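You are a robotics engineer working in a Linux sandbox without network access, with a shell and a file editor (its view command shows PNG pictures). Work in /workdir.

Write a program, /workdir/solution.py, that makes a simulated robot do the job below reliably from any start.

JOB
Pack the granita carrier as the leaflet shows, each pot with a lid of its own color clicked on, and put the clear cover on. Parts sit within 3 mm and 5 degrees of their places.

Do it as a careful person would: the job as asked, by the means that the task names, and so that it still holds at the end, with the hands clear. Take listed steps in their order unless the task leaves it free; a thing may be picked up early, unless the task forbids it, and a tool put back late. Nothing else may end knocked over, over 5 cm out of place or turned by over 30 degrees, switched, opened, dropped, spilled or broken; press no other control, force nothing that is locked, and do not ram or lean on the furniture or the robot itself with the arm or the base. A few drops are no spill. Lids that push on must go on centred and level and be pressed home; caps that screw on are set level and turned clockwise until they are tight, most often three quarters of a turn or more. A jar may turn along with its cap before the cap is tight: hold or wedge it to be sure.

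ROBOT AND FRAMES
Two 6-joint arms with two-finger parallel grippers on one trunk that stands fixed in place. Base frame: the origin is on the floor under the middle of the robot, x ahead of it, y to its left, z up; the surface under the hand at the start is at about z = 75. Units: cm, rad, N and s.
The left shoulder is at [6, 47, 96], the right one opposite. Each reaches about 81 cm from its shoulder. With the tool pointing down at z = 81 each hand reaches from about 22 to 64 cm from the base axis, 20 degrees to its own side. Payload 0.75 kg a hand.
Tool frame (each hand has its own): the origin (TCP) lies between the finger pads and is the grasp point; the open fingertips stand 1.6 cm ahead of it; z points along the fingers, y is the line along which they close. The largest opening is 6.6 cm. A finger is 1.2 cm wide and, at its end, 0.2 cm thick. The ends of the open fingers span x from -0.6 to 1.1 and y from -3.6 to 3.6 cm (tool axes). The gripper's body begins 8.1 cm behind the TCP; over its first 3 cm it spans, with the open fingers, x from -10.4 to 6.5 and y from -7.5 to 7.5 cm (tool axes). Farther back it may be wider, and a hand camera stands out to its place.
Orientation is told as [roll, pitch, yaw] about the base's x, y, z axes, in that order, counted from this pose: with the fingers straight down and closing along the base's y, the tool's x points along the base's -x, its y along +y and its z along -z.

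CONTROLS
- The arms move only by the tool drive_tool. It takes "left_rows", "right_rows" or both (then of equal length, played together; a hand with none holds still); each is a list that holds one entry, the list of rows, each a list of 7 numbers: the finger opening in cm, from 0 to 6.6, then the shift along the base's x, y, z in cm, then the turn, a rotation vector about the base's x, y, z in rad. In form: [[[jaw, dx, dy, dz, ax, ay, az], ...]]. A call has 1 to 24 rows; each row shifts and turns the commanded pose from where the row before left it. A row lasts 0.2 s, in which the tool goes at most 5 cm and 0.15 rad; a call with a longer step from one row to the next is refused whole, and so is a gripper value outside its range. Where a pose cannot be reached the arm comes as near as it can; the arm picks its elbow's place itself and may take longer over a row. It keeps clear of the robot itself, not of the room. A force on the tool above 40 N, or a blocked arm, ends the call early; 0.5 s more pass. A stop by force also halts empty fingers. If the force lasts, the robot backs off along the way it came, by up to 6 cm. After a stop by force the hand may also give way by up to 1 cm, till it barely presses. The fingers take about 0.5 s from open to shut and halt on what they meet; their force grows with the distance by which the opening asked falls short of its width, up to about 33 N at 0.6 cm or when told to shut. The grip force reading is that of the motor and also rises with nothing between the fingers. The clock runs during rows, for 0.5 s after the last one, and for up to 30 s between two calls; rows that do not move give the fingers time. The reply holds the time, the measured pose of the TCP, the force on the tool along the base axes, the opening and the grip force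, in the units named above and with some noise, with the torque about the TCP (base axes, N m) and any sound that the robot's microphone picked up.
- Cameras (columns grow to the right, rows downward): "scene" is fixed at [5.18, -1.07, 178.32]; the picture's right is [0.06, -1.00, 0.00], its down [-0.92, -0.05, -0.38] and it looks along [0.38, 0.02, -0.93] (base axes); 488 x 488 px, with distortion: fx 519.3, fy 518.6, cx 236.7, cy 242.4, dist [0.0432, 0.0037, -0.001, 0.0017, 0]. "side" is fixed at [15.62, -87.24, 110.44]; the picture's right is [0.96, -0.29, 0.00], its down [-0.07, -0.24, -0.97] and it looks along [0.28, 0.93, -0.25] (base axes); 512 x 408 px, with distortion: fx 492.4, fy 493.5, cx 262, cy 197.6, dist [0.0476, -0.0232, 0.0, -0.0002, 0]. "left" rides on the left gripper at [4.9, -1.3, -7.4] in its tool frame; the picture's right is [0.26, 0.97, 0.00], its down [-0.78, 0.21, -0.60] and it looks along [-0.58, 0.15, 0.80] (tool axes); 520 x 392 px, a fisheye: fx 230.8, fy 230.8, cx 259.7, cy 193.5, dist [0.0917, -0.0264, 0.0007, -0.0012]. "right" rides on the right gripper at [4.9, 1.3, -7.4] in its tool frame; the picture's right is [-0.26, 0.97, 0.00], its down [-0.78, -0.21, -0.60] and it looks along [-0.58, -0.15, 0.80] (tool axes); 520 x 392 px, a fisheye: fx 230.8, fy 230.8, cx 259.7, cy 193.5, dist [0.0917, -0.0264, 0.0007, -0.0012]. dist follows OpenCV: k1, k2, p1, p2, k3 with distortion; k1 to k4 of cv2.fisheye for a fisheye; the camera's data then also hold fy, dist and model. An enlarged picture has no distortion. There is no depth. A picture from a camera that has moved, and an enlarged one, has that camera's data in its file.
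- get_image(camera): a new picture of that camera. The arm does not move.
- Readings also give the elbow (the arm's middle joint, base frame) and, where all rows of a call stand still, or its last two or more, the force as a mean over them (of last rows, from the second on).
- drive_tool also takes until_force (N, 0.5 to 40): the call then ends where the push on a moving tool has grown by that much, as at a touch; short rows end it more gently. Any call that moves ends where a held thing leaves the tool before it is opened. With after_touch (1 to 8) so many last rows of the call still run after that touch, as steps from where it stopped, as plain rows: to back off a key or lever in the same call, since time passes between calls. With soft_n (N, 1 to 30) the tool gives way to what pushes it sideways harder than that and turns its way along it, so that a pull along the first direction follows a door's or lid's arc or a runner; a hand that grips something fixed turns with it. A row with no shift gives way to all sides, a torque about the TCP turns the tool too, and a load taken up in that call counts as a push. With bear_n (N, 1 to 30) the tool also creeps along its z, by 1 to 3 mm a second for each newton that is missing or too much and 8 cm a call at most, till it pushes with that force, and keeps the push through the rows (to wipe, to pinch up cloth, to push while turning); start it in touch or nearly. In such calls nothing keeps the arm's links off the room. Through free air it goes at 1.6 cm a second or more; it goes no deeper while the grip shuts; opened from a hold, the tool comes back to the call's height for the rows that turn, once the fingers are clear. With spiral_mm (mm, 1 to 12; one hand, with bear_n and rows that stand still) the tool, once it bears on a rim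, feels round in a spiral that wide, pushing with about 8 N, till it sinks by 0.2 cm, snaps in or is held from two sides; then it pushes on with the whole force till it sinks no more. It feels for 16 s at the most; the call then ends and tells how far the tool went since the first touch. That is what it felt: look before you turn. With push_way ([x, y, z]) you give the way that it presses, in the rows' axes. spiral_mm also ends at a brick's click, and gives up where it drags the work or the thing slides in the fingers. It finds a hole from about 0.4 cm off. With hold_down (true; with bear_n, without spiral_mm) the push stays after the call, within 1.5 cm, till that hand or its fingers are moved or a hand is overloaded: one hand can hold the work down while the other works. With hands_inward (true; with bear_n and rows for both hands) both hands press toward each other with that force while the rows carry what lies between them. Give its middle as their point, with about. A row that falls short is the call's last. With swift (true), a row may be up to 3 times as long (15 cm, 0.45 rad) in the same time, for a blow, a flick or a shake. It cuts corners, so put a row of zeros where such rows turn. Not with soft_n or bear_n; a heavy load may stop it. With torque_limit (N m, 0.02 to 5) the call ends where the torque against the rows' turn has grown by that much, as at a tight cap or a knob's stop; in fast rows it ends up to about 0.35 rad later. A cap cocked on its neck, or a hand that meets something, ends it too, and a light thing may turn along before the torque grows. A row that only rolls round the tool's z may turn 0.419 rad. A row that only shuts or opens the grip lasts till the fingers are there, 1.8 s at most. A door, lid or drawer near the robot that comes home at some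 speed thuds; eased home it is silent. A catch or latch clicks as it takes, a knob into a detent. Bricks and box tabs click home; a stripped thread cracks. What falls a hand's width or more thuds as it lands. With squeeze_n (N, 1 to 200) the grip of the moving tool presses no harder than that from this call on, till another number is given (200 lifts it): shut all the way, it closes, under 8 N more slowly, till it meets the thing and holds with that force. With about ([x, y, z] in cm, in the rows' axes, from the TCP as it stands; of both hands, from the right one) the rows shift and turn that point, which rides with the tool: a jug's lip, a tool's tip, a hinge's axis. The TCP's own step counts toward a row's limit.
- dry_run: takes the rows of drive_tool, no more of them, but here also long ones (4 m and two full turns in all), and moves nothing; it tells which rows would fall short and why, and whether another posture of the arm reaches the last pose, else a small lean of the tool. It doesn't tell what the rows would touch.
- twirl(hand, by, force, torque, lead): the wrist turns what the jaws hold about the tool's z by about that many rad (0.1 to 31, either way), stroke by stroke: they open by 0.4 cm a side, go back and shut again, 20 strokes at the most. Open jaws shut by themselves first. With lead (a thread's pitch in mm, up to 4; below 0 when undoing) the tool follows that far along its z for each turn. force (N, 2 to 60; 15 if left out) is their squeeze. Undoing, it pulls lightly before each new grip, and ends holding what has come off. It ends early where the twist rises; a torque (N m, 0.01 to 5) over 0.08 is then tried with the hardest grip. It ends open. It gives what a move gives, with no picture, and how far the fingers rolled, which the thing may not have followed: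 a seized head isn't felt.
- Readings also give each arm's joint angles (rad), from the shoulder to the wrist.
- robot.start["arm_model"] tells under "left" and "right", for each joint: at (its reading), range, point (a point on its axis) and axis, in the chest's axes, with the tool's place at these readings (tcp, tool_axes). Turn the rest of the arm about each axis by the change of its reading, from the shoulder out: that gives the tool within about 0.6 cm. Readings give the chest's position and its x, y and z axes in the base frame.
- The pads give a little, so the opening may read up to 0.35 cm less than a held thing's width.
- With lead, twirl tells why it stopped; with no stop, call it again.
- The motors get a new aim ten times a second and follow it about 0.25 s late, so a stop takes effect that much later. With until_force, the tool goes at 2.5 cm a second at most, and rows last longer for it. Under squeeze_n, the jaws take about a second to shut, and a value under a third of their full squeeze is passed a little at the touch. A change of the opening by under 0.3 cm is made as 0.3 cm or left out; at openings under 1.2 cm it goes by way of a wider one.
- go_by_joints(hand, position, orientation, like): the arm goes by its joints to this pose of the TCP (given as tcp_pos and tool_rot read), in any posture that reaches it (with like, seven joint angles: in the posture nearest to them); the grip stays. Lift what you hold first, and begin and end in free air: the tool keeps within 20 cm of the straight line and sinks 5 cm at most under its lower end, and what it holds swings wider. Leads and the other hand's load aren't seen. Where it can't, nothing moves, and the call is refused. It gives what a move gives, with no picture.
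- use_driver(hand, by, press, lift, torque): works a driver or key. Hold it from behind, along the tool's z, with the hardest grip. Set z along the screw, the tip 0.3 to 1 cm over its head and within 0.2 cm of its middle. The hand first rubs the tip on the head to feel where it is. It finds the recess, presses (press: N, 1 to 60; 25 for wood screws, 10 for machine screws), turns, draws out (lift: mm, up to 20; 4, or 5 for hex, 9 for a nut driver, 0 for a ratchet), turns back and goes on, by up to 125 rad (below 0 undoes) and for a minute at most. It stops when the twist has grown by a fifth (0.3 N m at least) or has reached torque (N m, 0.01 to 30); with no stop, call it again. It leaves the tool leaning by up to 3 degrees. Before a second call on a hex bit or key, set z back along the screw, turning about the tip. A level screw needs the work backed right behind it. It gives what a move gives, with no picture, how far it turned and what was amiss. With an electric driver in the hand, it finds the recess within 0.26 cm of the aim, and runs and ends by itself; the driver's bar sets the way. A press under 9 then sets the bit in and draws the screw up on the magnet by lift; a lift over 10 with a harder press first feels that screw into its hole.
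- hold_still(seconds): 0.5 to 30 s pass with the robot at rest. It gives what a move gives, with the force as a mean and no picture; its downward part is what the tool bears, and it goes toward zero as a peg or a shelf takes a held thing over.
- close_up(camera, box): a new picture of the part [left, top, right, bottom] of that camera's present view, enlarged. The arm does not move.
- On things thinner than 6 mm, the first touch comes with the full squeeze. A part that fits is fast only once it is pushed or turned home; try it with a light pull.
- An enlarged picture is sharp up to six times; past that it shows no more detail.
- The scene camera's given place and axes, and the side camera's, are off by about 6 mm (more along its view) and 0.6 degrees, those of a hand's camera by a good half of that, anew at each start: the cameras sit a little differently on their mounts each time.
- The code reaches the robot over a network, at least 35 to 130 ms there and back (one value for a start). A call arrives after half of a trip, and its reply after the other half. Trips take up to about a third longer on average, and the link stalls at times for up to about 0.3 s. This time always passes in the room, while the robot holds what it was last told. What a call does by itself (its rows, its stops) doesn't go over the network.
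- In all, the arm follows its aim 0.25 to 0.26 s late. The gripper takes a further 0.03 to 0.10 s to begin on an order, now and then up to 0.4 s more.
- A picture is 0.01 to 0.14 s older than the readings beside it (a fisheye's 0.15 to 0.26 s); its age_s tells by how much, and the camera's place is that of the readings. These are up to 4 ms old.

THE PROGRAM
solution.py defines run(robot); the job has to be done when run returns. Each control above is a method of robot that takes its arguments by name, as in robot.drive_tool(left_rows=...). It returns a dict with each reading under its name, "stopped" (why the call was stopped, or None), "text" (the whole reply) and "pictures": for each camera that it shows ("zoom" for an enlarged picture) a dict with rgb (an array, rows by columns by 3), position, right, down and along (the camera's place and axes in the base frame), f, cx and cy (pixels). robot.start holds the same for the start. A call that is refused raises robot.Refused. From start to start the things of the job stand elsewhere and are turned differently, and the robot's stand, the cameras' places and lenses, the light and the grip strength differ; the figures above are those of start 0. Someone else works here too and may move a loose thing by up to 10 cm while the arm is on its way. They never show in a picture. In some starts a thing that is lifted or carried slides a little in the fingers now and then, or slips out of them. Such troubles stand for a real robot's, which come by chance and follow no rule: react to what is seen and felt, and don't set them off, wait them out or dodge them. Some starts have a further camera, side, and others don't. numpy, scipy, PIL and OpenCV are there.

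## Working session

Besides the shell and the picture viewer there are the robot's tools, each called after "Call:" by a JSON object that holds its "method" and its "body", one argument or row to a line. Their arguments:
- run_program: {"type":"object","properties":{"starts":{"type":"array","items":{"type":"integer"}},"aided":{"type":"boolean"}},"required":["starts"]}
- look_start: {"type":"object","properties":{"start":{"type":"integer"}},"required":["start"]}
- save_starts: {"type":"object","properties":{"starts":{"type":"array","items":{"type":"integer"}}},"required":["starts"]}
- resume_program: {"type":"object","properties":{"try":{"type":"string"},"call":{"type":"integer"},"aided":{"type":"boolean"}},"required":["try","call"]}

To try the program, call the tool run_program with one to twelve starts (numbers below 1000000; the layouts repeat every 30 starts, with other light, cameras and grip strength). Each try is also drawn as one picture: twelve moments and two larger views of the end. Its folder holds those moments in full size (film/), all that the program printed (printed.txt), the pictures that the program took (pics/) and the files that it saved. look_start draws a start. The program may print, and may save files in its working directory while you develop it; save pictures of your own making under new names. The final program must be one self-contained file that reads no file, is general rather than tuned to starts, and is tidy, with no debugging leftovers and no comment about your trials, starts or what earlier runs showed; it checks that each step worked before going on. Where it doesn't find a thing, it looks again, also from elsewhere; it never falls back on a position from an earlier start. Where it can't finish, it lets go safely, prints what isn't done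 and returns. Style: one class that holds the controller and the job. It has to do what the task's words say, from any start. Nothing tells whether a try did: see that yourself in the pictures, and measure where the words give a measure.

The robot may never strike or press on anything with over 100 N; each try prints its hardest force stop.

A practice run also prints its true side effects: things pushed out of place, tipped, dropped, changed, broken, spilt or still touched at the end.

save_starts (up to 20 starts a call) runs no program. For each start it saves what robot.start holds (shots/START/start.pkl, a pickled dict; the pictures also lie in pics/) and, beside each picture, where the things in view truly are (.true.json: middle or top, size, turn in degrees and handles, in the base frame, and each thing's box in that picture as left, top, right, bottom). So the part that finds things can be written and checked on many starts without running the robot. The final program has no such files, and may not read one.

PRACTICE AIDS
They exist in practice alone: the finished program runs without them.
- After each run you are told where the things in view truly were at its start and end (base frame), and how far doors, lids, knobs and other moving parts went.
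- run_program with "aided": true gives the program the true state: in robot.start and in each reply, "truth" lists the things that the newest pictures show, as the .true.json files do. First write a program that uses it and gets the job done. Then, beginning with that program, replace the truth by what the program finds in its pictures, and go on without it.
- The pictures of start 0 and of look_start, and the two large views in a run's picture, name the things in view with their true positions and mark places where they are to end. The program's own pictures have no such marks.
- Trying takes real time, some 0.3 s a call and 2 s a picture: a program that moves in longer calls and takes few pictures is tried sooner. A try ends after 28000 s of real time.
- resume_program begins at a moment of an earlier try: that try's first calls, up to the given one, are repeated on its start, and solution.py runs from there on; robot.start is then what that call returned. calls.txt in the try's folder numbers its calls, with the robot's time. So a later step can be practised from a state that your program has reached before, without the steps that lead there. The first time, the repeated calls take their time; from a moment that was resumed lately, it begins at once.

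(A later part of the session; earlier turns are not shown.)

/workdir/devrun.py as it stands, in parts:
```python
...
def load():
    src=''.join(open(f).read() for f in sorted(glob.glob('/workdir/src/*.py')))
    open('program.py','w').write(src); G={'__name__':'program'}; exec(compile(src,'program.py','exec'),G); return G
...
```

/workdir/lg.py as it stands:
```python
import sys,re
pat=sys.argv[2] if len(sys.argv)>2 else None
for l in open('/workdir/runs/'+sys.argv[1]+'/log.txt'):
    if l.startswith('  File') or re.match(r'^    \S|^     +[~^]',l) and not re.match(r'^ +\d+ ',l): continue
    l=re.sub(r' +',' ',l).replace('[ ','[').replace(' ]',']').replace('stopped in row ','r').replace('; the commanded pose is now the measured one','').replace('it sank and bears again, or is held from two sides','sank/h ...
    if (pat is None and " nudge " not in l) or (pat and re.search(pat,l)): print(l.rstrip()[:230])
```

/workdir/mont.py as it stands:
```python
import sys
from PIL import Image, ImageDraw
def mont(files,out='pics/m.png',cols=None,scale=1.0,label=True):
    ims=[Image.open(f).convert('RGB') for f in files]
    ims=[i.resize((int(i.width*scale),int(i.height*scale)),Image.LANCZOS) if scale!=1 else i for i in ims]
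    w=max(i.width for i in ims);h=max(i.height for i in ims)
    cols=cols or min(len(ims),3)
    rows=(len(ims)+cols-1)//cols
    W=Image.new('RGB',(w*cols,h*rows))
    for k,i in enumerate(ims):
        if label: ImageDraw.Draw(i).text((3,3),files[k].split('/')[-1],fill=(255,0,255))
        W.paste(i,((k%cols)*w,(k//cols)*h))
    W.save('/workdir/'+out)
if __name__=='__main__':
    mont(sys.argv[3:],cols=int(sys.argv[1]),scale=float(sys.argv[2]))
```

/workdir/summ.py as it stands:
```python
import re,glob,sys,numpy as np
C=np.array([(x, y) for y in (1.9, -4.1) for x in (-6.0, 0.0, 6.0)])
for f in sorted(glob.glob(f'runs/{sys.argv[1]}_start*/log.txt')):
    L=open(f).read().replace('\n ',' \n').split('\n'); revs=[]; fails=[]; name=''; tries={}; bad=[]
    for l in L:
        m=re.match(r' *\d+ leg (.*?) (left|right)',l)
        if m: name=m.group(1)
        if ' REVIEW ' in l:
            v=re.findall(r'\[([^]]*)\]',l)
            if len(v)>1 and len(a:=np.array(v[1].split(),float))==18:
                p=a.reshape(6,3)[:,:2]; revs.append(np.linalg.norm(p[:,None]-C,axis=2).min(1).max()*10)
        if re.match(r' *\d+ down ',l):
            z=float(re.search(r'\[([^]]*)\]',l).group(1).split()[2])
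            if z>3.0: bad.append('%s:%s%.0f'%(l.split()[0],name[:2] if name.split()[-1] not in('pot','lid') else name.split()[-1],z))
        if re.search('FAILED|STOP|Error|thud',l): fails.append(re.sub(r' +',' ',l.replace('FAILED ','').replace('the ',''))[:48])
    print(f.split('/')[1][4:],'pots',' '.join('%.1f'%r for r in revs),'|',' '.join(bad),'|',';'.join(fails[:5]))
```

```bash
cd /workdir && python3 summ.py 043 | cut -c1-220 | head -60; python3 lg.py 043_start89 | grep -v nudge | cut -c1-200 | tail -50
```

```text
start79 pots 1.4 1.9 2.6 1.6 1.6 |  | 
start85 pots 1.4 1.1 | 194:sh20 | 436 STOP stopped in row 6 (left hand): held thin;438 red pot has slipped out 
start86 pots 1.7 1.5 |  | 343 STOP stopped in row 6 (right hand): held thi;345 spoon packet has slipped out 
start87 pots 1.2 1.6 | 198:sh15 | 279 spoon packet seems to have been moved 
start88 pots 1.7 1.1 |  | 
start89 pots  |  |  81 carrier is not where it was ;230 no hand can bring short divider to its place;236 no hand can bring short divider to its place;238 no hand can bring short divider to its place;240 no hand can bring
start90 pots 2.0 1.0 |  | 370 green pot is not where it was 
start91 pots 2.2 1.3 |  | 382 green pot is not where it was 
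start92 pots 2.2 1.1 |  | 499 red pot is not where it was 
start93 pots 1.2 1.6 |  | 393 STOP stopped in row 1 (left hand): held thin;393 left arm was stopped on its way: stopped in 
start94 pots 2.8 1.6 |  | 461 STOP stopped in row 6 (left hand): held thin;461 left arm was stopped on its way: stopped in 
start95 pots 2.6 2.3 1.6 | 200:sh8 | 489 red lid seems to have been moved 
 164 aligned [0.07 -0.15 33.2 0.02 -0.22 0.26]
 178 down [0.12 0.31 -0.82 -0.1 0.04 0.13] [6.9 4. 3.4]
 182 obs [] share [0.95] n [584] fix [0.17 0.2 0.15 0.24 0.2 0.07] carri [-0.02 -0.04 0. 0. -0. 0.01] w 0.97
 183 side [0.84] [-4.85 -0.56 0.08 -0.11 -0.21 0.11]
 183 RESULT [-0.18 -0.27 -1.39 0.19 0.05 0.03] [117.6 -1.4 112.1 -1.4 116.6 -1.4 63.1 2.1 17.3 23.]
 183 show [15, 16, 17]
 183 PACK step 0 call 183 t 940
 186 show [18]
 186 REVIEW [0.98 1.] [-0.02 -1.13 0.89]
 186 PACK step 1 call 186 t 951
 186 leg short divider right 30.00 5.49 [58.83 -10.33 76.]
 188 obs [19] share [0.98 0.96] n [92 70] fix [-0.01 0.04 1.1 0.16 0.02 0.] rack [0.71 -0.03 0. 0. -0. 0.12] short [0.06 0.15 0. 0.54 0. -0.19] w 2.36
 190 obs [20] share [0.97 0.96] n [75 86] fix [-0.03 0.01 1.24 0.19 0.03 -0.] rack [0.19 0.39 -0. 0. -0. 0.13] short [-1.04 -0.03 -0. 0.04 0. -0.05] w 2.36
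 195 gripped [0.16 -0.03 -0.07] 0.29
 201 side [0.82] [-4.67 -0.62 0.22 -0.1 -0.2 0.15]
 201 slide [-4.17 -0.11 -4.61 -0.45 8.04 -0.11] [8.4]
 201 obs [21, 22, 23] share [0.93 0.9] n [87 965] fix [0.89 0.26 0.6 0.18 0.15 0.07] short [-0.21 -0.03 0.1 -0.03 -0.02 -0.06] carri [-0.01 0.05 0. -0. 0. 0.01] w 0.29
 205 side [0.83] [-4.73 -0.2 0.71 -0.08 -0.21 0.14]
 205 slide [0.07 0.06 0.29 -0.09 0.11 0.07] [9.06]
 205 obs [24, 25, 26] share [0.92 0.91] n [91 1040] fix [1.17 0.43 0.77 0.2 0.08 0.12] short [-0.09 0. 0.05 0. -0.16 -0.] carri [-0.01 0.05 0. -0. 0. 0.02] w 0.29
 208 aligned [0.12 -0.4 34.59 -0.21 0.23 0.05]
 225 down [0.56 1.32 0.24 0.15 -0.58 0.58] [1.5 7.5 11.1]
 229 obs [] share [0.94] n [610] fix [0.72 0.16 0.45 0.2 0.17 0.06] carri [0.4 -0.07 0. 0. 0. 0.11] w 0.99
 230 side [0.77] [-5.18 -1.71 2.26 0.07 -0.14 0.25]
 230 RESULT [-0.25 -0.02 -0.73 -0.11 0.13 0.07] [49.5 -0.8 58.4 -0.7 55.7 -0.7 15.8 15.6 13.8 18.7]
 230 show [27, 28, 29]
 230 PACK step 1 call 230 t 1122
 230 FAILED no hand can bring the short divider to its place
 236 seek carrier False 0.91 [60.62 -7.73] -104.11
 236 PACK step 1 call 236 t 1169
 236 FAILED no hand can bring the short divider to its place
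 238 seek carrier False 0.90 [60.62 -7.73] -104.11
 238 PACK step 1 call 238 t 1209
 238 FAILED no hand can bring the short divider to its place
 240 seek carrier False 0.90 [60.62 -7.73] -104.11
 240 PACK step 1 call 240 t 1246
 240 FAILED no hand can bring the short divider to its place
 242 seek carrier False 0.91 [60.62 -7.73] -104.11
 242 PACK step 1 call 242 t 1276
 242 FAILED no hand can bring the short divider to its place
 244 seek carrier False 0.90 [60.62 -7.73] -104.12
 244 PACK step 1 call 244 t 1307
 244 FAILED no hand can bring the short divider to its place
 246 seek carrier False 0.90 [60.62 -7.73] -104.11
 246 PACK step 1 call 246 t 1340
 246 FAILED no hand can bring the short divider to its place
 248 seek carrier False 0.91 [60.62 -7.73] -104.11
 248 PACK step 1 call 248 t 1373
 248 FAILED no hand can bring the short divider to its place
 248 END t 1377
```

View /workdir/runs/043_start89/film.png

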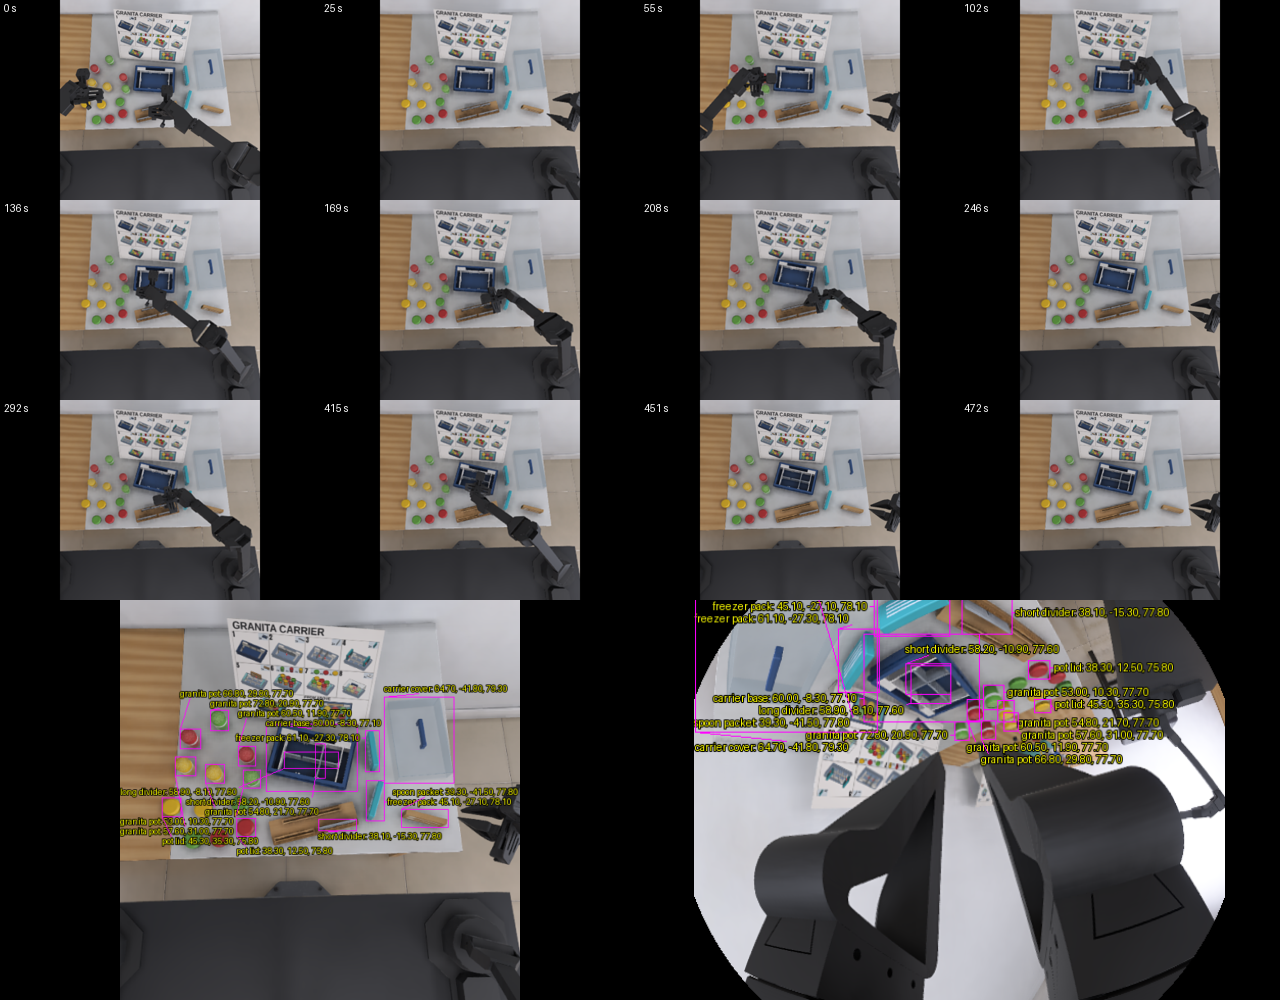

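```bash
cd /workdir && python3 lg.py 043_start89 | grep -v nudge | cut -c1-220 | sed -n '/ 4[0-9] \|PACK step 0/,$p' | head -70; ls runs/043_start89/dbg | head -40; cat t52.py
```

```text
 0 PACK step 0 call 0 t 33
 12 seek carrier False 0.67 [59.91 -6.9] -95.27
 13 seek rack False 0.77 [41.48 -7.47] -77.89
 14 seek leaflet False 0.99 [73.15 -5.17] -96.68
 15 seek freezer pack False 0.74 [61.37 -26.95] 4.93
 16 seek freezer pack False 0.75 [45.23 -26.82] 161.04
 17 seek cover False 0.90 [64.91 -41.67] 3.46
 18 seek spoon packet False 0.91 [39.31 -41.2] 73.21
 19 seek red pot False 0.73 [67.25 30.71] 0.00
 20 seek green pot False 0.80 [73.24 21.7] -0.00
 21 seek yellow pot False 0.81 [55.08 22.44] 0.00
 22 seek red pot False 0.80 [60.82 12.59] 0.00
 23 seek green pot False 0.82 [53.16 10.97] 0.00
 24 seek yellow pot False 0.76 [57.92 31.85] 0.00
 25 seek red lid False 0.75 [38.47 13.25] -0.00
 26 seek green lid False 0.69 [35.14 29.09] 0.00
 27 seek yellow lid False 0.76 [44.64 26.46] -0.00
 28 seek red lid False 0.75 [35.33 21.21] 0.00
 29 seek green lid False 0.84 [45.93 15.05] 0.00
 30 seek yellow lid False 0.62 [45.57 36.27] -0.00
 33 sighting 0.91
 35 sighting 0.98
 37 sighting 0.92
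 39 sighting 0.78
 41 sighting 0.97
 43 sighting 0.94
 45 sighting 0.99
 49 sighting 0.98
 51 sighting 0.98
 53 sighting 0.97
 55 sighting 0.88
 57 sighting 0.97
 59 sighting 0.97
 61 sighting 0.98
 66 PACK step 0 call 66 t 533
 66 leg long divider right 37.50 6.14 [59.11 -6.8 76.]
 68 obs [1] share [0.92 0.96] n [102 69] fix [0.03 0.08 1.56 0.11 0.02 0.] rack [1.14 -0.82 -0. -0. -0. -0.36] long [0.34 0.1 0. 0.35 -0. 0.12] w 2.45
 70 obs [2] share [0.98 0.99] n [100 100] fix [0.01 0. 1.01 0.28 0.07 -0.] rack [-0.01 -0.17 -0. 0. -0. 0.03] long [-0.33 0.14 0. 0.24 0. -0.05] w 2.45
 76 gripped [0. 0.04 -0.07] 0.29
 81 side [0.32] [-4.74 -10.17 4.48 -1.05 3.49 0.9]
 81 obs [] share [0.12] n [74] fix [-2.58 3.68 -1.67 0.91 0.23 0.02] carri [-3.31 7.98 -0. 0. -0. 3.11] w 0.42
 81 FAILED the carrier is not where it was
 86 seek carrier False 0.93 [62.66 -7.03] -102.40
 86 PACK step 0 call 86 t 606
 86 leg long divider right 37.50 4.62 [42.19 -7.44 76.2]
 90 slide [-4.52 0.2 -10.73 0.33 11.29 0.15] [9.34]
 90 obs [3, 4] share [0.93 0.97] n [141 224] fix [-0.31 -0.38 1.09 0.33 0.75 0.53] long [-0.31 0.14 -1.62 -0.51 1.4 0.2] rack [0. 0.01 0. 0. -0. 0.04] w 0.27
 93 slide [0.84 -0.31 -1.17 1.24 0.6 -0.34] [9.78]
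 93 obs [5, 6] share [0.96 0.96] n [117 245] fix [0.05 -0.72 0.63 0.34 0.97 0.39] long [0.32 0.4 -0.76 0.06 0.55 0.35] rack [0.02 0. 0. 0. 0. 0.02] w 0.27
 97 aligned [0.21 0.39 9.32 0.07 -0.62 0.16]
 106 down [1.4 0.82 0.12 0.73 -0.74 -0.19] [-0.1 -1.5 11.2]
 108 draw 4 9.32
 110 obs [] share [0.95] n [261] fix [-0.02 0.07 -0.01 0.29 0.2 0.03] carri [0.26 0.14 0. 0. -0. -0.19] w 2.77
 124 seek carrier False 0.94 [61.47 -7.43] -103.44
 124 PACK step 0 call 124 t 697
 124 draw 3 8.84
 126 obs [] share [0.95] n [327] fix [-0.05 0.07 -0.08 0.33 0.19 0.03] carri [0.25 0.25 0. 0. -0. -0.19] w 2.79
 140 seek carrier False 0.93 [60.63 -7.69] -104.23
 140 PACK step 0 call 140 t 746
 140 leg long divider right 22.50 7.47 [59.57 -7.42 76.]
 142 obs [7] share [0.96 0.98] n [101 60] fix [-0.07 -0.04 2.13 0.16 0.03 0.] rack [-0.45 1.26 -0. -0. -0. 0.08] long [1.42 0.34 -0.01 -1.35 -0. 0.09] w 2.40
 144 obs [8] share [0.99 0.98] n [94 95] fix [-0.03 0.09 1.29 0.15 0.08 0.] rack [1.46 0.12 0. 0. -0. -0.29] long [0.14 0.83 0.02 1.7 -0. -0.03] w 2.40
 149 gripped [0.09 0.08 0.03] 0.29
 154 side [0.83] [-5.03 -0.69 0.39 -0.09 -0.2 0.13]
 154 slide [-1.16 -0.33 0.51 -0.18 0.15 -0.29] [14.59]
 154 obs [9, 10, 11] share [0.98 0.92] n [236 937] fix [0.09 0.43 -0.63 0.07 0.05 0.08] long [0.03 0.06 0.01 -0.04 -0.01 0.05] carri [0. 0.04 0. -0. -0. 0.01] w 0.29
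 158 side [0.81] [-4.91 -0.56 0.81 -0.08 -0.18 0.13]
 158 slide [0.03 -0.06 0.1 0.05 -0.03 -0.06] [14.74]
 158 obs [12, 13, 14] share [0.99 0.91] n [227 912] fix [0.03 0.45 -0.54 0.09 0.11 0.1] long [0.05 0.04 -0. -0.02 -0.04 0.04] carri [-0. 0.04 0. -0. -0. -0.] w 0.29
 164 aligned [0.07 -0.15 33.2 0.02 -0.22 0.26]
001.jpg
002.jpg
003.jpg
004.jpg
005.jpg
006.jpg
007.jpg
008.jpg
009.jpg
010.jpg
011.jpg
012.jpg
013.jpg
014.jpg
015.jpg
016.jpg
017.jpg
018.jpg
019.jpg
020.jpg
021.jpg
022.jpg
023.jpg
024.jpg
025.jpg
026.jpg
027.jpg
028.jpg
029.jpg
import pickle,numpy as np,sys
np.set_printoptions(precision=2,suppress=True,linewidth=200)
c=pickle.load(open('runs/%s/calls.pkl'%sys.argv[1],'rb'))
for i in range(int(sys.argv[2])-1,int(sys.argv[3])):
    n,k,r=c[i]; h='left' if 'left_rows' in k else 'right'
    if n=='drive_tool': print(i+1,h[0],len(k[h+'_rows'][0]),np.array(k[h+'_rows'][0]).sum(0)[1:4],r[h+'_tcp_pos'],r[h+'_tool_rot'],r[h+'_contact_force'],r[h+'_gripper_width'],r['stopped'] or '', 'REACH' if 'reach' in r['text'] else '')
    else: print(i+1,n)
```

```bash
cd /workdir && python3 t52.py 043_start89 74 82; sed -n 72,84p runs/043_start89/calls.txt | cut -c1-160; ls runs/043_start89/film runs/043_start89/pics | head -80; grep -n "nudge" runs/043_start89/log.txt | sed -n 1,3p
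```

```text
74 r 2 [-0.61  0.05 -0.4 ] [42.23, -12.98, 79.3] [0.002, -0.63, 1.855] [3.5, 1.7, 3.5] 2.45  
75 r 2 [-0.1  -0.05 -0.31] [42.23, -12.98, 79.2] [-0.002, -0.632, 1.857] [2.8, 1.0, 4.7] 2.45  
76 r 6 [0. 0. 0.] [42.2, -12.95, 79.15] [-0.003, -0.633, 1.861] [-0.4, -1.3, 5.0] 0.29  
77 r 6 [0.55 0.3  5.04] [42.12, -12.97, 82.33] [0.0, -0.628, 1.864] [0.3, 0.0, -8.1] 0.29  
78 r 14 [15.24  0.04  0.13] [56.13, -10.5, 84.75] [-0.011, -0.625, 1.612] [-2.0, 1.3, 10.3] 0.42  
79 get_image
80 close_up
81 close_up
82 r 24 [-14.65 -35.29  25.5 ] [43.76, -47.52, 109.41] [-0.073, -0.632, 0.236] [8.9, -0.7, 3.3] 0.27  
72 166.4 s drive_tool
73 167.4 s drive_tool
74 168.4 s drive_tool
75 169.5 s drive_tool
76 171.5 s drive_tool
77 173.3 s drive_tool
78 177.2 s drive_tool
79 177.3 s get_image
80 177.4 s close_up
81 177.6 s close_up
82 184.2 s drive_tool
83 185.4 s drive_tool
84 186.3 s go_by_joints
runs/043_start89/film:
00_0s.png
01_25s.png
02_55s.png
03_102s.png
04_136s.png
05_169s.png
06_208s.png
07_246s.png
08_292s.png
09_415s.png
10_451s.png
11_472s.png

runs/043_start89/pics:
000_left.json
000_left.png
000_right.json
000_right.png
000_scene.json
000_scene.png
000_side.json
000_side.png
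004_zoom.json
004_zoom.png
006_zoom.json
006_zoom.png
010_zoom.json
010_zoom.png
012_zoom.json
012_zoom.png
013_scene.json
013_scene.png
014_zoom.json
014_zoom.png
015_zoom.json
015_zoom.png
016_zoom.json
016_zoom.png
018_zoom.json
018_zoom.png
019_zoom.json
019_zoom.png
020_zoom.json
020_zoom.png
021_zoom.json
021_zoom.png
022_zoom.json
022_zoom.png
023_zoom.json
023_zoom.png
025_zoom.json
025_zoom.png
026_zoom.json
026_zoom.png
027_zoom.json
027_zoom.png
028_zoom.json
028_zoom.png
029_zoom.json
029_zoom.png
030_zoom.json
030_zoom.png
032_zoom.json
032_zoom.png
033_zoom.json
033_zoom.png
034_zoom.json
034_zoom.png
035_zoom.json
035_zoom.png
036_zoom.json
036_zoom.png
039_left.json
039_left.png
041_left.json
041_left.png
044_left.json
044_left.png
046_left.json
39:  71 nudge False [-0.32  1.17 -7.  ] [-1.97  2.9  -7.  ] [-0.69  0.58 -7.44]
40:  72 nudge False [ 0.23  0.71 -7.  ] [ 3.94  2.8  -3.81] [-0.66  0.4  -7.26]
41:  73 nudge False [ 0.75  0.39 -7.  ] [ 3.36 -1.39 -6.98] [ 1.69 -0.15 -7.13]
```

```bash
cd /workdir && python3 - <<'E'
import pickle,numpy as np
np.set_printoptions(precision=2,suppress=True,linewidth=200)
c=pickle.load(open('runs/043_start89/calls.pkl','rb'))
for i in (76,77):
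    n,k,r=c[i]; print(np.array(k['right_rows'][0])); print(r['text'][:600])
E
ls runs/043_start89/pics | grep png | sed -n 50,70p | tr '\n' ' '
```

```text
[[ 0.    0.23  0.17  1.96  0.01 -0.02  0.01]
 [ 0.    0.25  0.13  0.91  0.   -0.01 -0.  ]
 [ 0.    0.1   0.05  0.79  0.   -0.   -0.  ]
 [ 0.   -0.02 -0.02  0.68 -0.   -0.   -0.  ]
 [ 0.   -0.02 -0.02  0.68 -0.   -0.   -0.  ]
 [ 0.    0.    0.    0.    0.   -0.   -0.  ]]
time: 173.3
left_tcp_pos: [33.92, 39.28, 110.42]
left_tool_rot: [-0.016, -0.779, -1.127]
left_contact_force: [-0.3, -0.1, -0.3]
left_ft_torque: [-0.01, 0.02, -0.01]
left_gripper_width: 6.6
left_gripper_force: 0.0
left_joint angles: [-0.223, -0.435, 0.0, 2.04, 0.771, 1.407, -1.438]
left_elbow: [-1.1, 45.4, 125.68]
right_tcp_pos: [42.12, -12.97, 82.33]
right_tool_rot: [0.0, -0.628, 1.864]
right_contact_force: [0.3, 0.0, -8.1]
right_ft_torque: [0.04, -0.18, -0.22]
right_gripper_width: 0.29
right_gripper_force: 31.0
right_joint angles: [0.524, 0.611, 0.0, 1.63, 0.803, 0.916, -1.852]
right_elbow: [
[[ 0.   -0.1  -0.01  1.84 -0.   -0.    0.  ]
 [ 0.   -0.05 -0.06  1.84 -0.   -0.   -0.  ]
 [ 0.    0.    0.    0.    0.   -0.   -0.  ]
 [ 0.    0.    0.    0.    0.   -0.   -0.  ]
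 [ 0.    2.57 -0.16 -1.32 -0.01  0.02 -0.06]
 [ 0.    2.59  0.13  0.02 -0.   -0.   -0.05]
 [ 0.    2.59  0.09  0.03 -0.   -0.   -0.05]
 [ 0.    2.6   0.06  0.03 -0.   -0.   -0.05]
 [ 0.    2.61  0.03  0.03 -0.   -0.   -0.05]
 [ 0.    2.62 -0.01  0.03 -0.   -0.   -0.05]
 [ 0.   -0.    0.    0.    0.    0.   -0.  ]
 [ 0.    0.    0.    0.    0.    0.    0.  ]
 [ 0.   -0.19 -0.02 -2.36  0.    0.01  0.  ]
 [ 0.    0.    0.    0.    0.    0.    0.  ]]
time: 177.2
left_tcp_pos: [33.92, 39.28, 110.42]
left_tool_rot: [-0.016, -0.779, -1.127]
left_contact_force: [-0.5, -0.1, 0.1]
left_ft_torque: [-0.06, -0.07, -0.03]
left_gripper_width: 6.6
left_gripper_force: 0.0
left_joint angles: [-0.223, -0.435, 0.0, 2.04, 0.771, 1.407, -1.438]
left_elbow: [-1.1, 45.4, 125.68]
right_tcp_pos: [56.13, -10.5, 84.75]
right_tool_rot: [-0.011, -0.625, 1.612]
right_contact_force: [-2.0, 1.3, 10.3]
right_ft_torque: [0.42, 0.65, 0.78]
right_gripper_width: 0.42
right_gripper_force: 30.9
right_joint angles: [0.457, 0.916, 0.0, 0.944, 0.642, 1.084, -1.403]
right_elbow:
101_zoom.png 106_scene.png 107_zoom.png 111_right.png 112_zoom.png 114_right.png 115_zoom.png 134_right.png 149_scene.png 150_zoom.png 152_right.png 167_scene.png 168_zoom.png 170_right.png 172_right.png 181_right.png 182_zoom.png 183_zoom.png 186_right.png 187_zoom.png 188_zoom.png 
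```

```bash
cd /workdir && ls runs/043_start89/pics | grep png | sed -n 30,52p | tr '\n' ' '; python3 - <<'E'
import pickle,numpy as np,cv2
c=pickle.load(open('runs/043_start89/calls.pkl','rb'))
for i in (69,78,79,80,88):
    n,k,r=c[i]; print(i+1,n,k,list(r.get('pictures',{})))
E
```

```text
039_left.png 041_left.png 044_left.png 046_left.png 049_left.png 052_left.png 054_left.png 060_right.png 063_right.png 066_right.png 069_right.png 072_right.png 075_right.png 078_right.png 083_zoom.png 084_scene.png 087_right.png 089_right.png 099_right.png 100_zoom.png 101_zoom.png 106_scene.png 107_zoom.png 70 get_image {'camera': 'right'} []
79 get_image {'camera': 'right'} []
80 close_up {'camera': 'scene', 'box': [165, 128, 295, 258]} []
81 close_up {'camera': 'left', 'box': [206, 54, 313, 161]} []
89 get_image {'camera': 'right'} []
```

```bash
cd /workdir && P=runs/043_start89/pics; python3 mont.py 2 1.3 $P/089_right.png $P/099_right.png $P/100_zoom.png $P/101_zoom.png
```

```text
(no output)
```

View /workdir/pics/m.png

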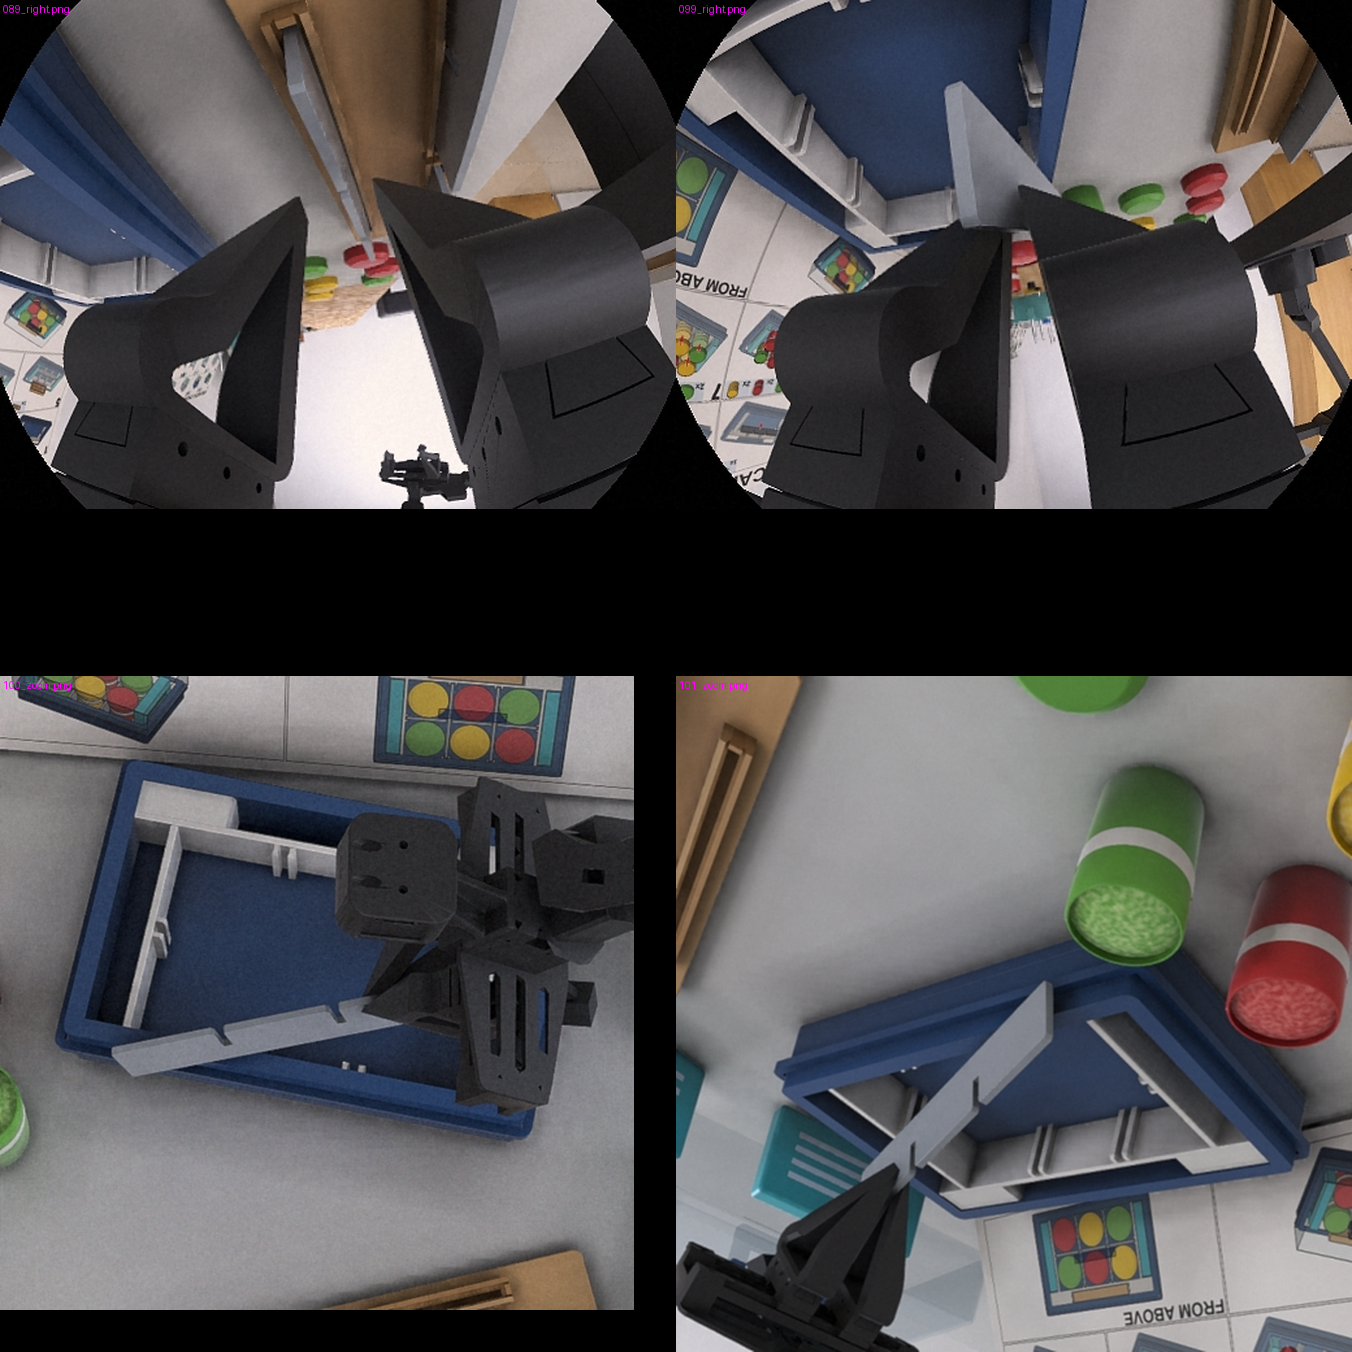

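```bash
cd /workdir && cat devrun.py off.py t54.py; ls runs/043_start89/states
```

```text
"""development harness: loads the sources, records every call"""
import os
os.environ['OMP_NUM_THREADS']=os.environ['OPENBLAS_NUM_THREADS']='1'
import glob,pickle,time,traceback,cv2,numpy as np
def load():
    src=''.join(open(f).read() for f in sorted(glob.glob('/workdir/src/*.py')))
    open('program.py','w').write(src); G={'__name__':'program'}; exec(compile(src,'program.py','exec'),G); return G
class Tap:
    def __init__(s,robot,log=None): s._r=robot; s.start=robot.start; s.Refused=robot.Refused; s.calls=[]; s.last=robot.start; s.log=log; s.truth={}
    def __getattr__(s,n):
        f=getattr(s._r,n)
        def call(**k):
            r=f(**k); s.calls.append((n,k,{a:b for a,b in r.items() if a!='pictures'}))
            if 'time' in r: s.last=r
            if 'truth' in r and r.get('pictures'): s.truth=r['truth']
            if s.log:
                if r.get('stopped'): s.log('   STOP',r['stopped'])
                for line in r['text'].split('\n'):
                    if any(w in line.lower() for w in('sound','heard','click','thud')): s.log('   SOUND',line[:150])
            return r
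        return call
class Dbg:
    """logs, and draws every fit"""
    def __init__(s,G):
        s.G=G; s.out=open('log.txt','w',buffering=1); s.n=0; s.tap=None; os.makedirs('dbg',exist_ok=True); np.set_printoptions(precision=2,suppress=True,linewidth=200)
    def log(s,*a): print('%4d'%(len(s.tap.calls) if s.tap else 0),*['%.2f'%x if isinstance(x,float) else x for x in a],file=s.out)
    def draw(s,view,things,targets,tag,scale=1):
        G=s.G; im=np.clip(view.rgb,0,255).astype(np.uint8)[:,:,::-1].copy()
        if scale!=1: im=cv2.resize(im,None,fx=scale,fy=scale,interpolation=cv2.INTER_CUBIC)
        for t in targets:
            e=G['trace'](view,t,view.only or things,3) if G['among'](t,view.only or things) else None
            if e:
                uv=G['pixels'](view,G['apply'](G['world'](t),e.points)); ok=((abs(G['misfit'](e,[])[0])<e.near)&(e.score>0)).any(1)
                for u,o in zip(uv,ok): cv2.circle(im,tuple(np.round(((u+.5)*scale-.5)*4).astype(int)),3,(0,255,0) if o else (255,0,255),-1,cv2.LINE_AA,2)
        s.n+=1; cv2.putText(im,'%d %s'%(s.n,tag),(3,14),0,.5,(0,0,255),1,cv2.LINE_AA); cv2.imwrite('dbg/%03d.jpg'%s.n,im); return s.n
def state(P):
    import copy
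    drop=('view','lens','robot')
    objs={}
    def enc(x):
        if type(x).__name__=='SimpleNamespace':
            if id(x) not in objs:
                objs[id(x)]=None; objs[id(x)]={k:enc(v) for k,v in vars(x).items() if k not in('view','lens','shape','hull','points')}
            return ('@',id(x))
        if isinstance(x,list): return [enc(v) for v in x]
        if isinstance(x,tuple): return tuple(enc(v) for v in x)
        return x
    root={k:enc(v) for k,v in vars(P).items() if k!='robot' and not callable(v)}
    return root,objs
def restore(G,st,start):
    root,objs=st; R={k:G['Record']() for k in objs}
    def dec(x):
        if isinstance(x,tuple) and len(x)==2 and isinstance(x[0],str) and x[0]=='@': return R[x[1]]
        if isinstance(x,list): return [dec(v) for v in x]
        if isinstance(x,tuple): return tuple(dec(v) for v in x)
        return x
    for k,o in objs.items(): vars(R[k]).update({a:dec(b) for a,b in o.items()})
    P=G['Packer'].__new__(G['Packer']); vars(P).update({a:dec(b) for a,b in root.items()})
    for t in P.things: vars(t).update(G['kind'](t.name,t.colour)); vars(t).setdefault('original',None)
    for arm in P.arms:
        arm.tool.shape=G['hand_body'](); arm.senses=np.array([-arm.side,1,1,-arm.side,1,-arm.side])
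        for s,a,b,c in zip((-1,1),arm.tips,arm.roots,arm.limbs): a.shape,b.shape,c.shape=G['finger_tip'](s),G['finger_root'](s),G['limb'](30.)
    for cam in [P.scene]+[a.camera for a in P.arms]: cam.lens=G['make_view'](start[cam.name],cam)
    return P
def instrument(G,P,D,robot,base=0):
    U=np.array([10,10,10,57.3,57.3,57.3]); P.note=lambda *a:D.log(*[x*U if getattr(x,'shape',0)==(6,) else x for x in a])
    ob,pack=P.observe,P.advance; os.makedirs('states',exist_ok=True)
    def observe(arm,views,targets,free,*a,**k):
        before=[n.T.copy() for n,_ in free]; T0=arm.reckoned; r=ob(arm,views,targets,free,*a,**k)
        ns=[D.draw(v,P.in_sight(),targets,G['label'](targets[0])) for v in views] if not (targets[0] is P.carrier or targets[0] is P.rack and arm.held) else []
        if ns or not arm.held or r.share[0]<.6: D.log('  obs',ns,'share',r.share,'n',r.found.astype(int),'fix',G['gap'](T0,arm.tool.T)*U,*[x for (n,_),b in zip(free,before) for x in(getattr(n,'name','?')[:5],G['twist'](G['inverse'](b)@n.T)*U)],'w',arm.width)
        return r
    P.show=lambda views,targets:D.log('  show',[D.draw(v,P.in_sight(),targets,G['label'](targets[0])) for v in views])
    def pack_(*a):
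        n=base+len(D.tap.calls); pickle.dump((state(P),P._lenses),open('states/%04d.pkl'%n,'wb')); D.log('PACK step',P.done,'call',n,'t %.0f'%(time.time()-D.t0)); return pack(*a)
    P.observe,P.advance=observe,pack_
def main(robot,resume=None,body=None):
    G=load(); D=Dbg(G); D.t0=time.time(); D.tap=tap=Tap(robot,D.log)
    if resume:
        st,lenses=pickle.load(open(resume,'rb')); P=restore(G,st,lenses); P.robot=tap; P.doubted=[]; P.take_readings(robot.start) if 'left_tcp_pos' in robot.start else [setattr(a,'reckoned',np.linalg.inv(a.fix)@a.tool.T) for a in P.arms]
    else:
        P=G['Packer'](tap); lenses={k:{a:(b if a!='rgb' else np.zeros(b.shape,np.uint8)[:,:,:1]) for a,b in p.items()} for k,p in robot.start['pictures'].items()}
    P.__class__._lenses=lenses
    instrument(G,P,D,tap,int(resume[-8:-4]) if resume else 0)
    try: body(G,P,D) if body else P.run()
    except Exception: D.log(traceback.format_exc()[-1500:]); print('EXC',traceback.format_exc()[-200:])
    D.log('END t %.0f'%(time.time()-D.t0)); pickle.dump(tap.calls,open('calls.pkl','wb'))
"""offline: load a saved state"""
import os,sys,glob,pickle,time
import devrun, numpy as np
src=''.join(open(f).read() for f in sorted(glob.glob('/workdir/src/*.py'))); G={'__name__':'program'}; exec(compile(src,'all.py','exec'),G); open('/workdir/all.py','w').write(src); globals().update({k:v for k,v in G.items() if k[0]!='_'})
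np.set_printoptions(precision=2,suppress=True,linewidth=200)
def load(run,call):
    st,lenses=pickle.load(open('/workdir/runs/%s/states/%04d.pkl'%(run,call),'rb')); return devrun.restore(G,st,lenses)
import json
def pic(run,call,camera):
    f=glob.glob('/workdir/runs/%s/pics/%03d_*.json'%(run,call))[0]; p=json.load(open(f)); p['rgb']=cv2.imread(f[:-4]+'png')[:,:,::-1].copy()
    v=make_view(p,camera); v.tint=camera.tint; return v
class Drawer(devrun.Dbg):
    def __init__(s): s.G=G; s.n=0; os.makedirs('dbg',exist_ok=True)
def sheet(ims,cols):
    h=max(i.shape[0] for i in ims); w=max(i.shape[1] for i in ims); W=np.zeros(((len(ims)+cols-1)//cols*h,cols*w,3),np.uint8)
    for k,i in enumerate(ims): W[k//cols*h:k//cols*h+i.shape[0],k%cols*w:k%cols*w+i.shape[1]]=i
    cv2.imwrite('/workdir/pics/m.png',W)
def drawn(view,things,targets,scale=1):
    D=Drawer(); return cv2.imread('dbg/%03d.jpg'%D.draw(view,things,targets,'',scale))
from off import *
P=load('039_start73',int(sys.argv[1]))
seat=[s for s in P.steps[P.done] if s.filled is None][0]
pots=[p for p in P.all_of('pot') if p.parent is P.carrier]
if seat.parent is P.carrier:
    seat.parent = min(pots, key=lambda pot: norm(pot.T[:2, 3] - seat.T[:2, 3])); seat.T = planar(0, 0, LID_SEAT)
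things=P.candidates(seat); print([world(t)[:2,3] for t in things], [(label(t),t.T[:2,3].round(0)) for t in P.on_table()])
twin=make_thing(seat.name,seat.colour); n,w=openings(twin)
starts=[s for t in things for s in P.starts(t)]; end=P.stop(twin,seat,n); print('end',end.cost)
for s in starts: print('start',s.cost.min(1))
for spot in P.free_spots(twin):
    r=P.stop(twin,spot,w); a=P.cheapest(starts,[r]); b=P.cheapest([r],[end]); print(spot.T[:2,3],a.arm.hand,'%.1f'%a.cost,b.arm.hand,'%.1f'%b.cost, r.cost.min(1))
0000.pkl
0066.pkl
0086.pkl
0124.pkl
0140.pkl
0183.pkl
0186.pkl
0230.pkl
0236.pkl
0238.pkl
0240.pkl
0242.pkl
0244.pkl
0246.pkl
0248.pkl
```

```bash
cd /workdir && cat src/a_geometry.py src/b_shapes.py
```

```text
import functools
import itertools
from types import SimpleNamespace as Record

import cv2
import numpy as np
from scipy.ndimage import gaussian_filter1d
from scipy.optimize import least_squares
from scipy.spatial import ConvexHull
from scipy.spatial.transform import Rotation

# ----------------------------------------------------------------------------
# Rigid motions (cm, rad); a pose is a 4 x 4 matrix
# ----------------------------------------------------------------------------

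DEG = np.pi / 180
TABLE = 75.0


def pose(shift=(0, 0, 0), turn=(0, 0, 0)):
    T = np.eye(4)
    T[:3, :3] = cv2.Rodrigues(np.array(turn, float))[0]
    T[:3, 3] = shift
    return T


def planar(x, y, z, yaw=0.0):
    return pose((x, y, z), (0, 0, yaw))


def inverse(T):
    return np.linalg.inv(T)


def apply(T, points):
    return np.asarray(points, float) @ T[:3, :3].T + T[:3, 3]


def turn_of(T):
    return Rotation.from_matrix(T[:3, :3]).as_rotvec()


def twist(T):
    return np.r_[T[:3, 3], turn_of(T)]


def gap(A, B):
    """Shift and turn, in the outer frame, that lead from pose A to pose B."""
    return np.r_[B[:3, 3] - A[:3, 3], turn_of(B @ inverse(A))]


def nudged(T, step):
    """Pose T after a shift and a turn about its own origin, given in the outer frame."""
    out = pose(turn=step[3:]) @ T
    out[:3, 3] = T[:3, 3] + step[:3]
    return out


def raised(T, height):
    return pose((0, 0, height)) @ T


def yaw_of(T):
    return np.arctan2(T[1, 0], T[0, 0])


def tilt_of(T):
    return np.arccos(np.clip(T[2, 2], -1, 1))


def wrapped(angle, period=2 * np.pi):
    return (angle + period / 2) % period - period / 2


def norm(v):
    return np.linalg.norm(v, axis=-1)


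def spread(shift, turn):
    """Six standard deviations from a shift (cm) and a turn (degrees), each one or three values."""
    return np.r_[np.broadcast_to(shift, 3), np.broadcast_to(turn, 3) * DEG]


def frame(T, parent=None, **more):
    return Record(T=T, parent=parent, **more)


def chain(node):
    return [] if node is None else [node] + chain(node.parent)


def among(node, nodes):
    return any(node is other for other in nodes)


def world(node):
    return node.T if node.parent is None else world(node.parent) @ node.T


# ----------------------------------------------------------------------------
# Shapes: every thing is a list of coloured convex solids
# ----------------------------------------------------------------------------

PAINT = dict(table=(185, 185, 185), white=(225, 225, 222), grey=(150, 155, 165), black=(50, 50, 52),
             blue=(52, 78, 122), teal=(62, 165, 175), wood=(170, 130, 86),
             red=(185, 52, 57), green=(97, 160, 68), yellow=(215, 170, 42))
PAINTS = list(PAINT)
FIRST_HUE = PAINTS.index("blue")
FLAVOURS = ("red", "green", "yellow")
LOG_PAINT, LOG_SHADE, LOG_GLINT = (np.log(light * np.array(list(PAINT.values())) + 12 + sheen)
                                   for light, sheen in ((1, 0), (0.25, 0), (1, 125)))


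def solid(paint, corners, pitch=0.35):
    """A convex solid with its face planes and with points spaced along its edges."""
    hull = ConvexHull(np.array(corners, float))
    points, tangents, faces = [], [], []
    for face, (triangle, others) in enumerate(zip(hull.simplices, hull.neighbors)):
        for k, other in enumerate(others):
            normals = hull.equations[[face, other], :3]
            if other > face and normals[0] @ normals[1] < 0.99995:
                a, b = hull.points[np.delete(triangle, k)]
                count = max(1, round(norm(b - a) / pitch))
                points += list(a + np.outer((np.arange(count) + 0.5) / count, b - a))
                tangents += [(b - a) / norm(b - a)] * count
                faces += [normals] * count
    vertices = hull.points[hull.vertices]
    low, high = vertices.min(0), vertices.max(0)
    distinct = np.unique(hull.equations.round(4) + 0.0, axis=0, return_index=True)[1]
    return Record(paint=PAINTS.index(paint), planes=hull.equations[distinct], vertices=vertices,
                  low=low, high=high, middle=(low + high) / 2, radius=norm(vertices - (low + high) / 2).max(),
                  points=np.array(points), tangents=np.array(tangents), faces=np.array(faces))


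def block(paint, xs, ys, zs, bevel=(0, 0, 0)):
    """A box whose upper edges across x and y and whose upright edges may be bevelled."""
    (x0, x1), (y0, y1), (z0, z1), (bx, by, bz) = sorted(xs), sorted(ys), zs, bevel
    corners = []
    for z, dx, dy in ((z0, 0, 0), (z1 - max(bx, by), 0, 0), (z1, bx, by)):
        for (x, sx), (y, sy) in itertools.product(((x0 + dx, 1), (x1 - dx, -1)), ((y0 + dy, 1), (y1 - dy, -1))):
            corners += [(x + sx * bz * a, y + sy * bz * b, z) for a, b in ((0, 1), (0.3, 0.3), (1, 0))]
    return solid(paint, np.unique(np.round(corners, 4), axis=0))


def turned(paint, *rings):
    """A round solid from (radius, height) rings."""
    angles = np.arange(32) * np.pi / 16
    return solid(paint, [(1.003 * r * np.cos(a), 1.003 * r * np.sin(a), z) for r, z in rings for a in angles], 0.45)


def rounded(paint, xs, ys, zs, radius):
    """A box with all edges rounded."""
    ways = np.array([w for w in itertools.product((0, 1), repeat=3) if any(w)], float)
    ways *= 1.03 / norm(ways)[:, None] * np.where(ways.sum(1) == 1, 1 / 1.03, 1)[:, None]
    middle, half = np.mean([xs, ys, zs], 1), np.ptp([xs, ys, zs], axis=1) / 2
    return solid(paint, [middle + np.multiply(signs, half - radius + radius * way)
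                         for signs in itertools.product((-1, 1), repeat=3) for way in ways])


def bounds(solids):
    return np.min([part.low for part in solids], 0), np.max([part.high for part in solids], 0)


def pierces(middle, radius, rays):
    return np.flatnonzero(middle @ middle - np.maximum(rays @ middle, 0) ** 2 < radius ** 2)


def cast(things, origin, rays):
    """Depth, paint and owner of what each ray from the origin meets first."""
    depth = np.full(len(rays), np.inf)
    paint = np.zeros(len(rays), int)
    owner = np.full(len(rays), -1)
    for index, thing in enumerate(things):
        back = inverse(world(thing))
        start, ways = apply(back, origin), rays @ back[:3, :3].T
        low, high = bounds(thing.shape)
        close = pierces((low + high) / 2 - start, norm(high - low) / 2, ways)
        for part in thing.shape if len(close) else ():
            near = close[pierces(part.middle - start, part.radius, ways[close])]
            if not len(near):
                continue
            rate = part.planes[:, :3] @ ways[near].T
            rate[rate == 0] = 1e-12
            cross = -(part.planes[:, :3] @ start + part.planes[:, 3])[:, None] / rate
            enter = np.where(rate < 0, cross, -np.inf).max(0)
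            hit = (enter > 0) & (enter < np.where(rate > 0, cross, np.inf).min(0)) & (enter < depth[near])
            depth[near[hit]], paint[near[hit]], owner[near[hit]] = enter[hit], part.paint, index
    return depth, paint, owner


def clearance(poses, points, things, cap=2.0):
    """For each pose of a cloud of points: how far it keeps from the things, up to cap."""
    poses = np.reshape(poses, (-1, 4, 4))
    cloud = (points @ poses[:, :3, :3].transpose(0, 2, 1) + poses[:, None, :3, 3]).reshape(-1, 3)
    room = np.full(len(cloud), cap)
    for thing in things:
        T, (low, high) = world(thing), bounds(thing.hull)
        corners = apply(T, list(itertools.product(*zip(low, high))))
        near = np.flatnonzero(cloud[:, 2] < corners[:, 2].max() + cap)
        near = near[((cloud[near] > corners.min(0) - cap) & (cloud[near] < corners.max(0) + cap)).all(1)]
        local = apply(inverse(T), cloud[near])
        for part in thing.hull if len(near) else ():
            beyond = norm(np.maximum(np.maximum(part.low - local, local - part.high), 0))
            inner = beyond < cap
            depth = (local[inner] @ part.planes[:, :3].T + part.planes[:, 3]).max(1, initial=-np.inf)
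            depth = np.where(beyond[inner] > 0, np.maximum(depth, beyond[inner]), depth)
            room[near[inner]] = np.minimum(room[near[inner]], depth)
    return room.reshape(len(poses), -1).min(1)


def skin(solids, pitch):
    """Points about a pitch apart on the edges and faces of solids."""
    points = []
    for part in solids:
        for a, b, c in part.vertices[ConvexHull(part.vertices).simplices]:
            count = int(max(norm(a - b), norm(b - c), norm(c - a)) / pitch * 2) + 1
            points += [(i * a + j * b + (count - i - j) * c) / count
                       for i in range(count + 1) for j in range(count + 1 - i)]
    points = np.vstack([part.vertices for part in solids] + [part.points for part in solids] + [points])
    kept = np.unique(np.floor(points / pitch), axis=0, return_index=True)[1]
    return points[kept]
```

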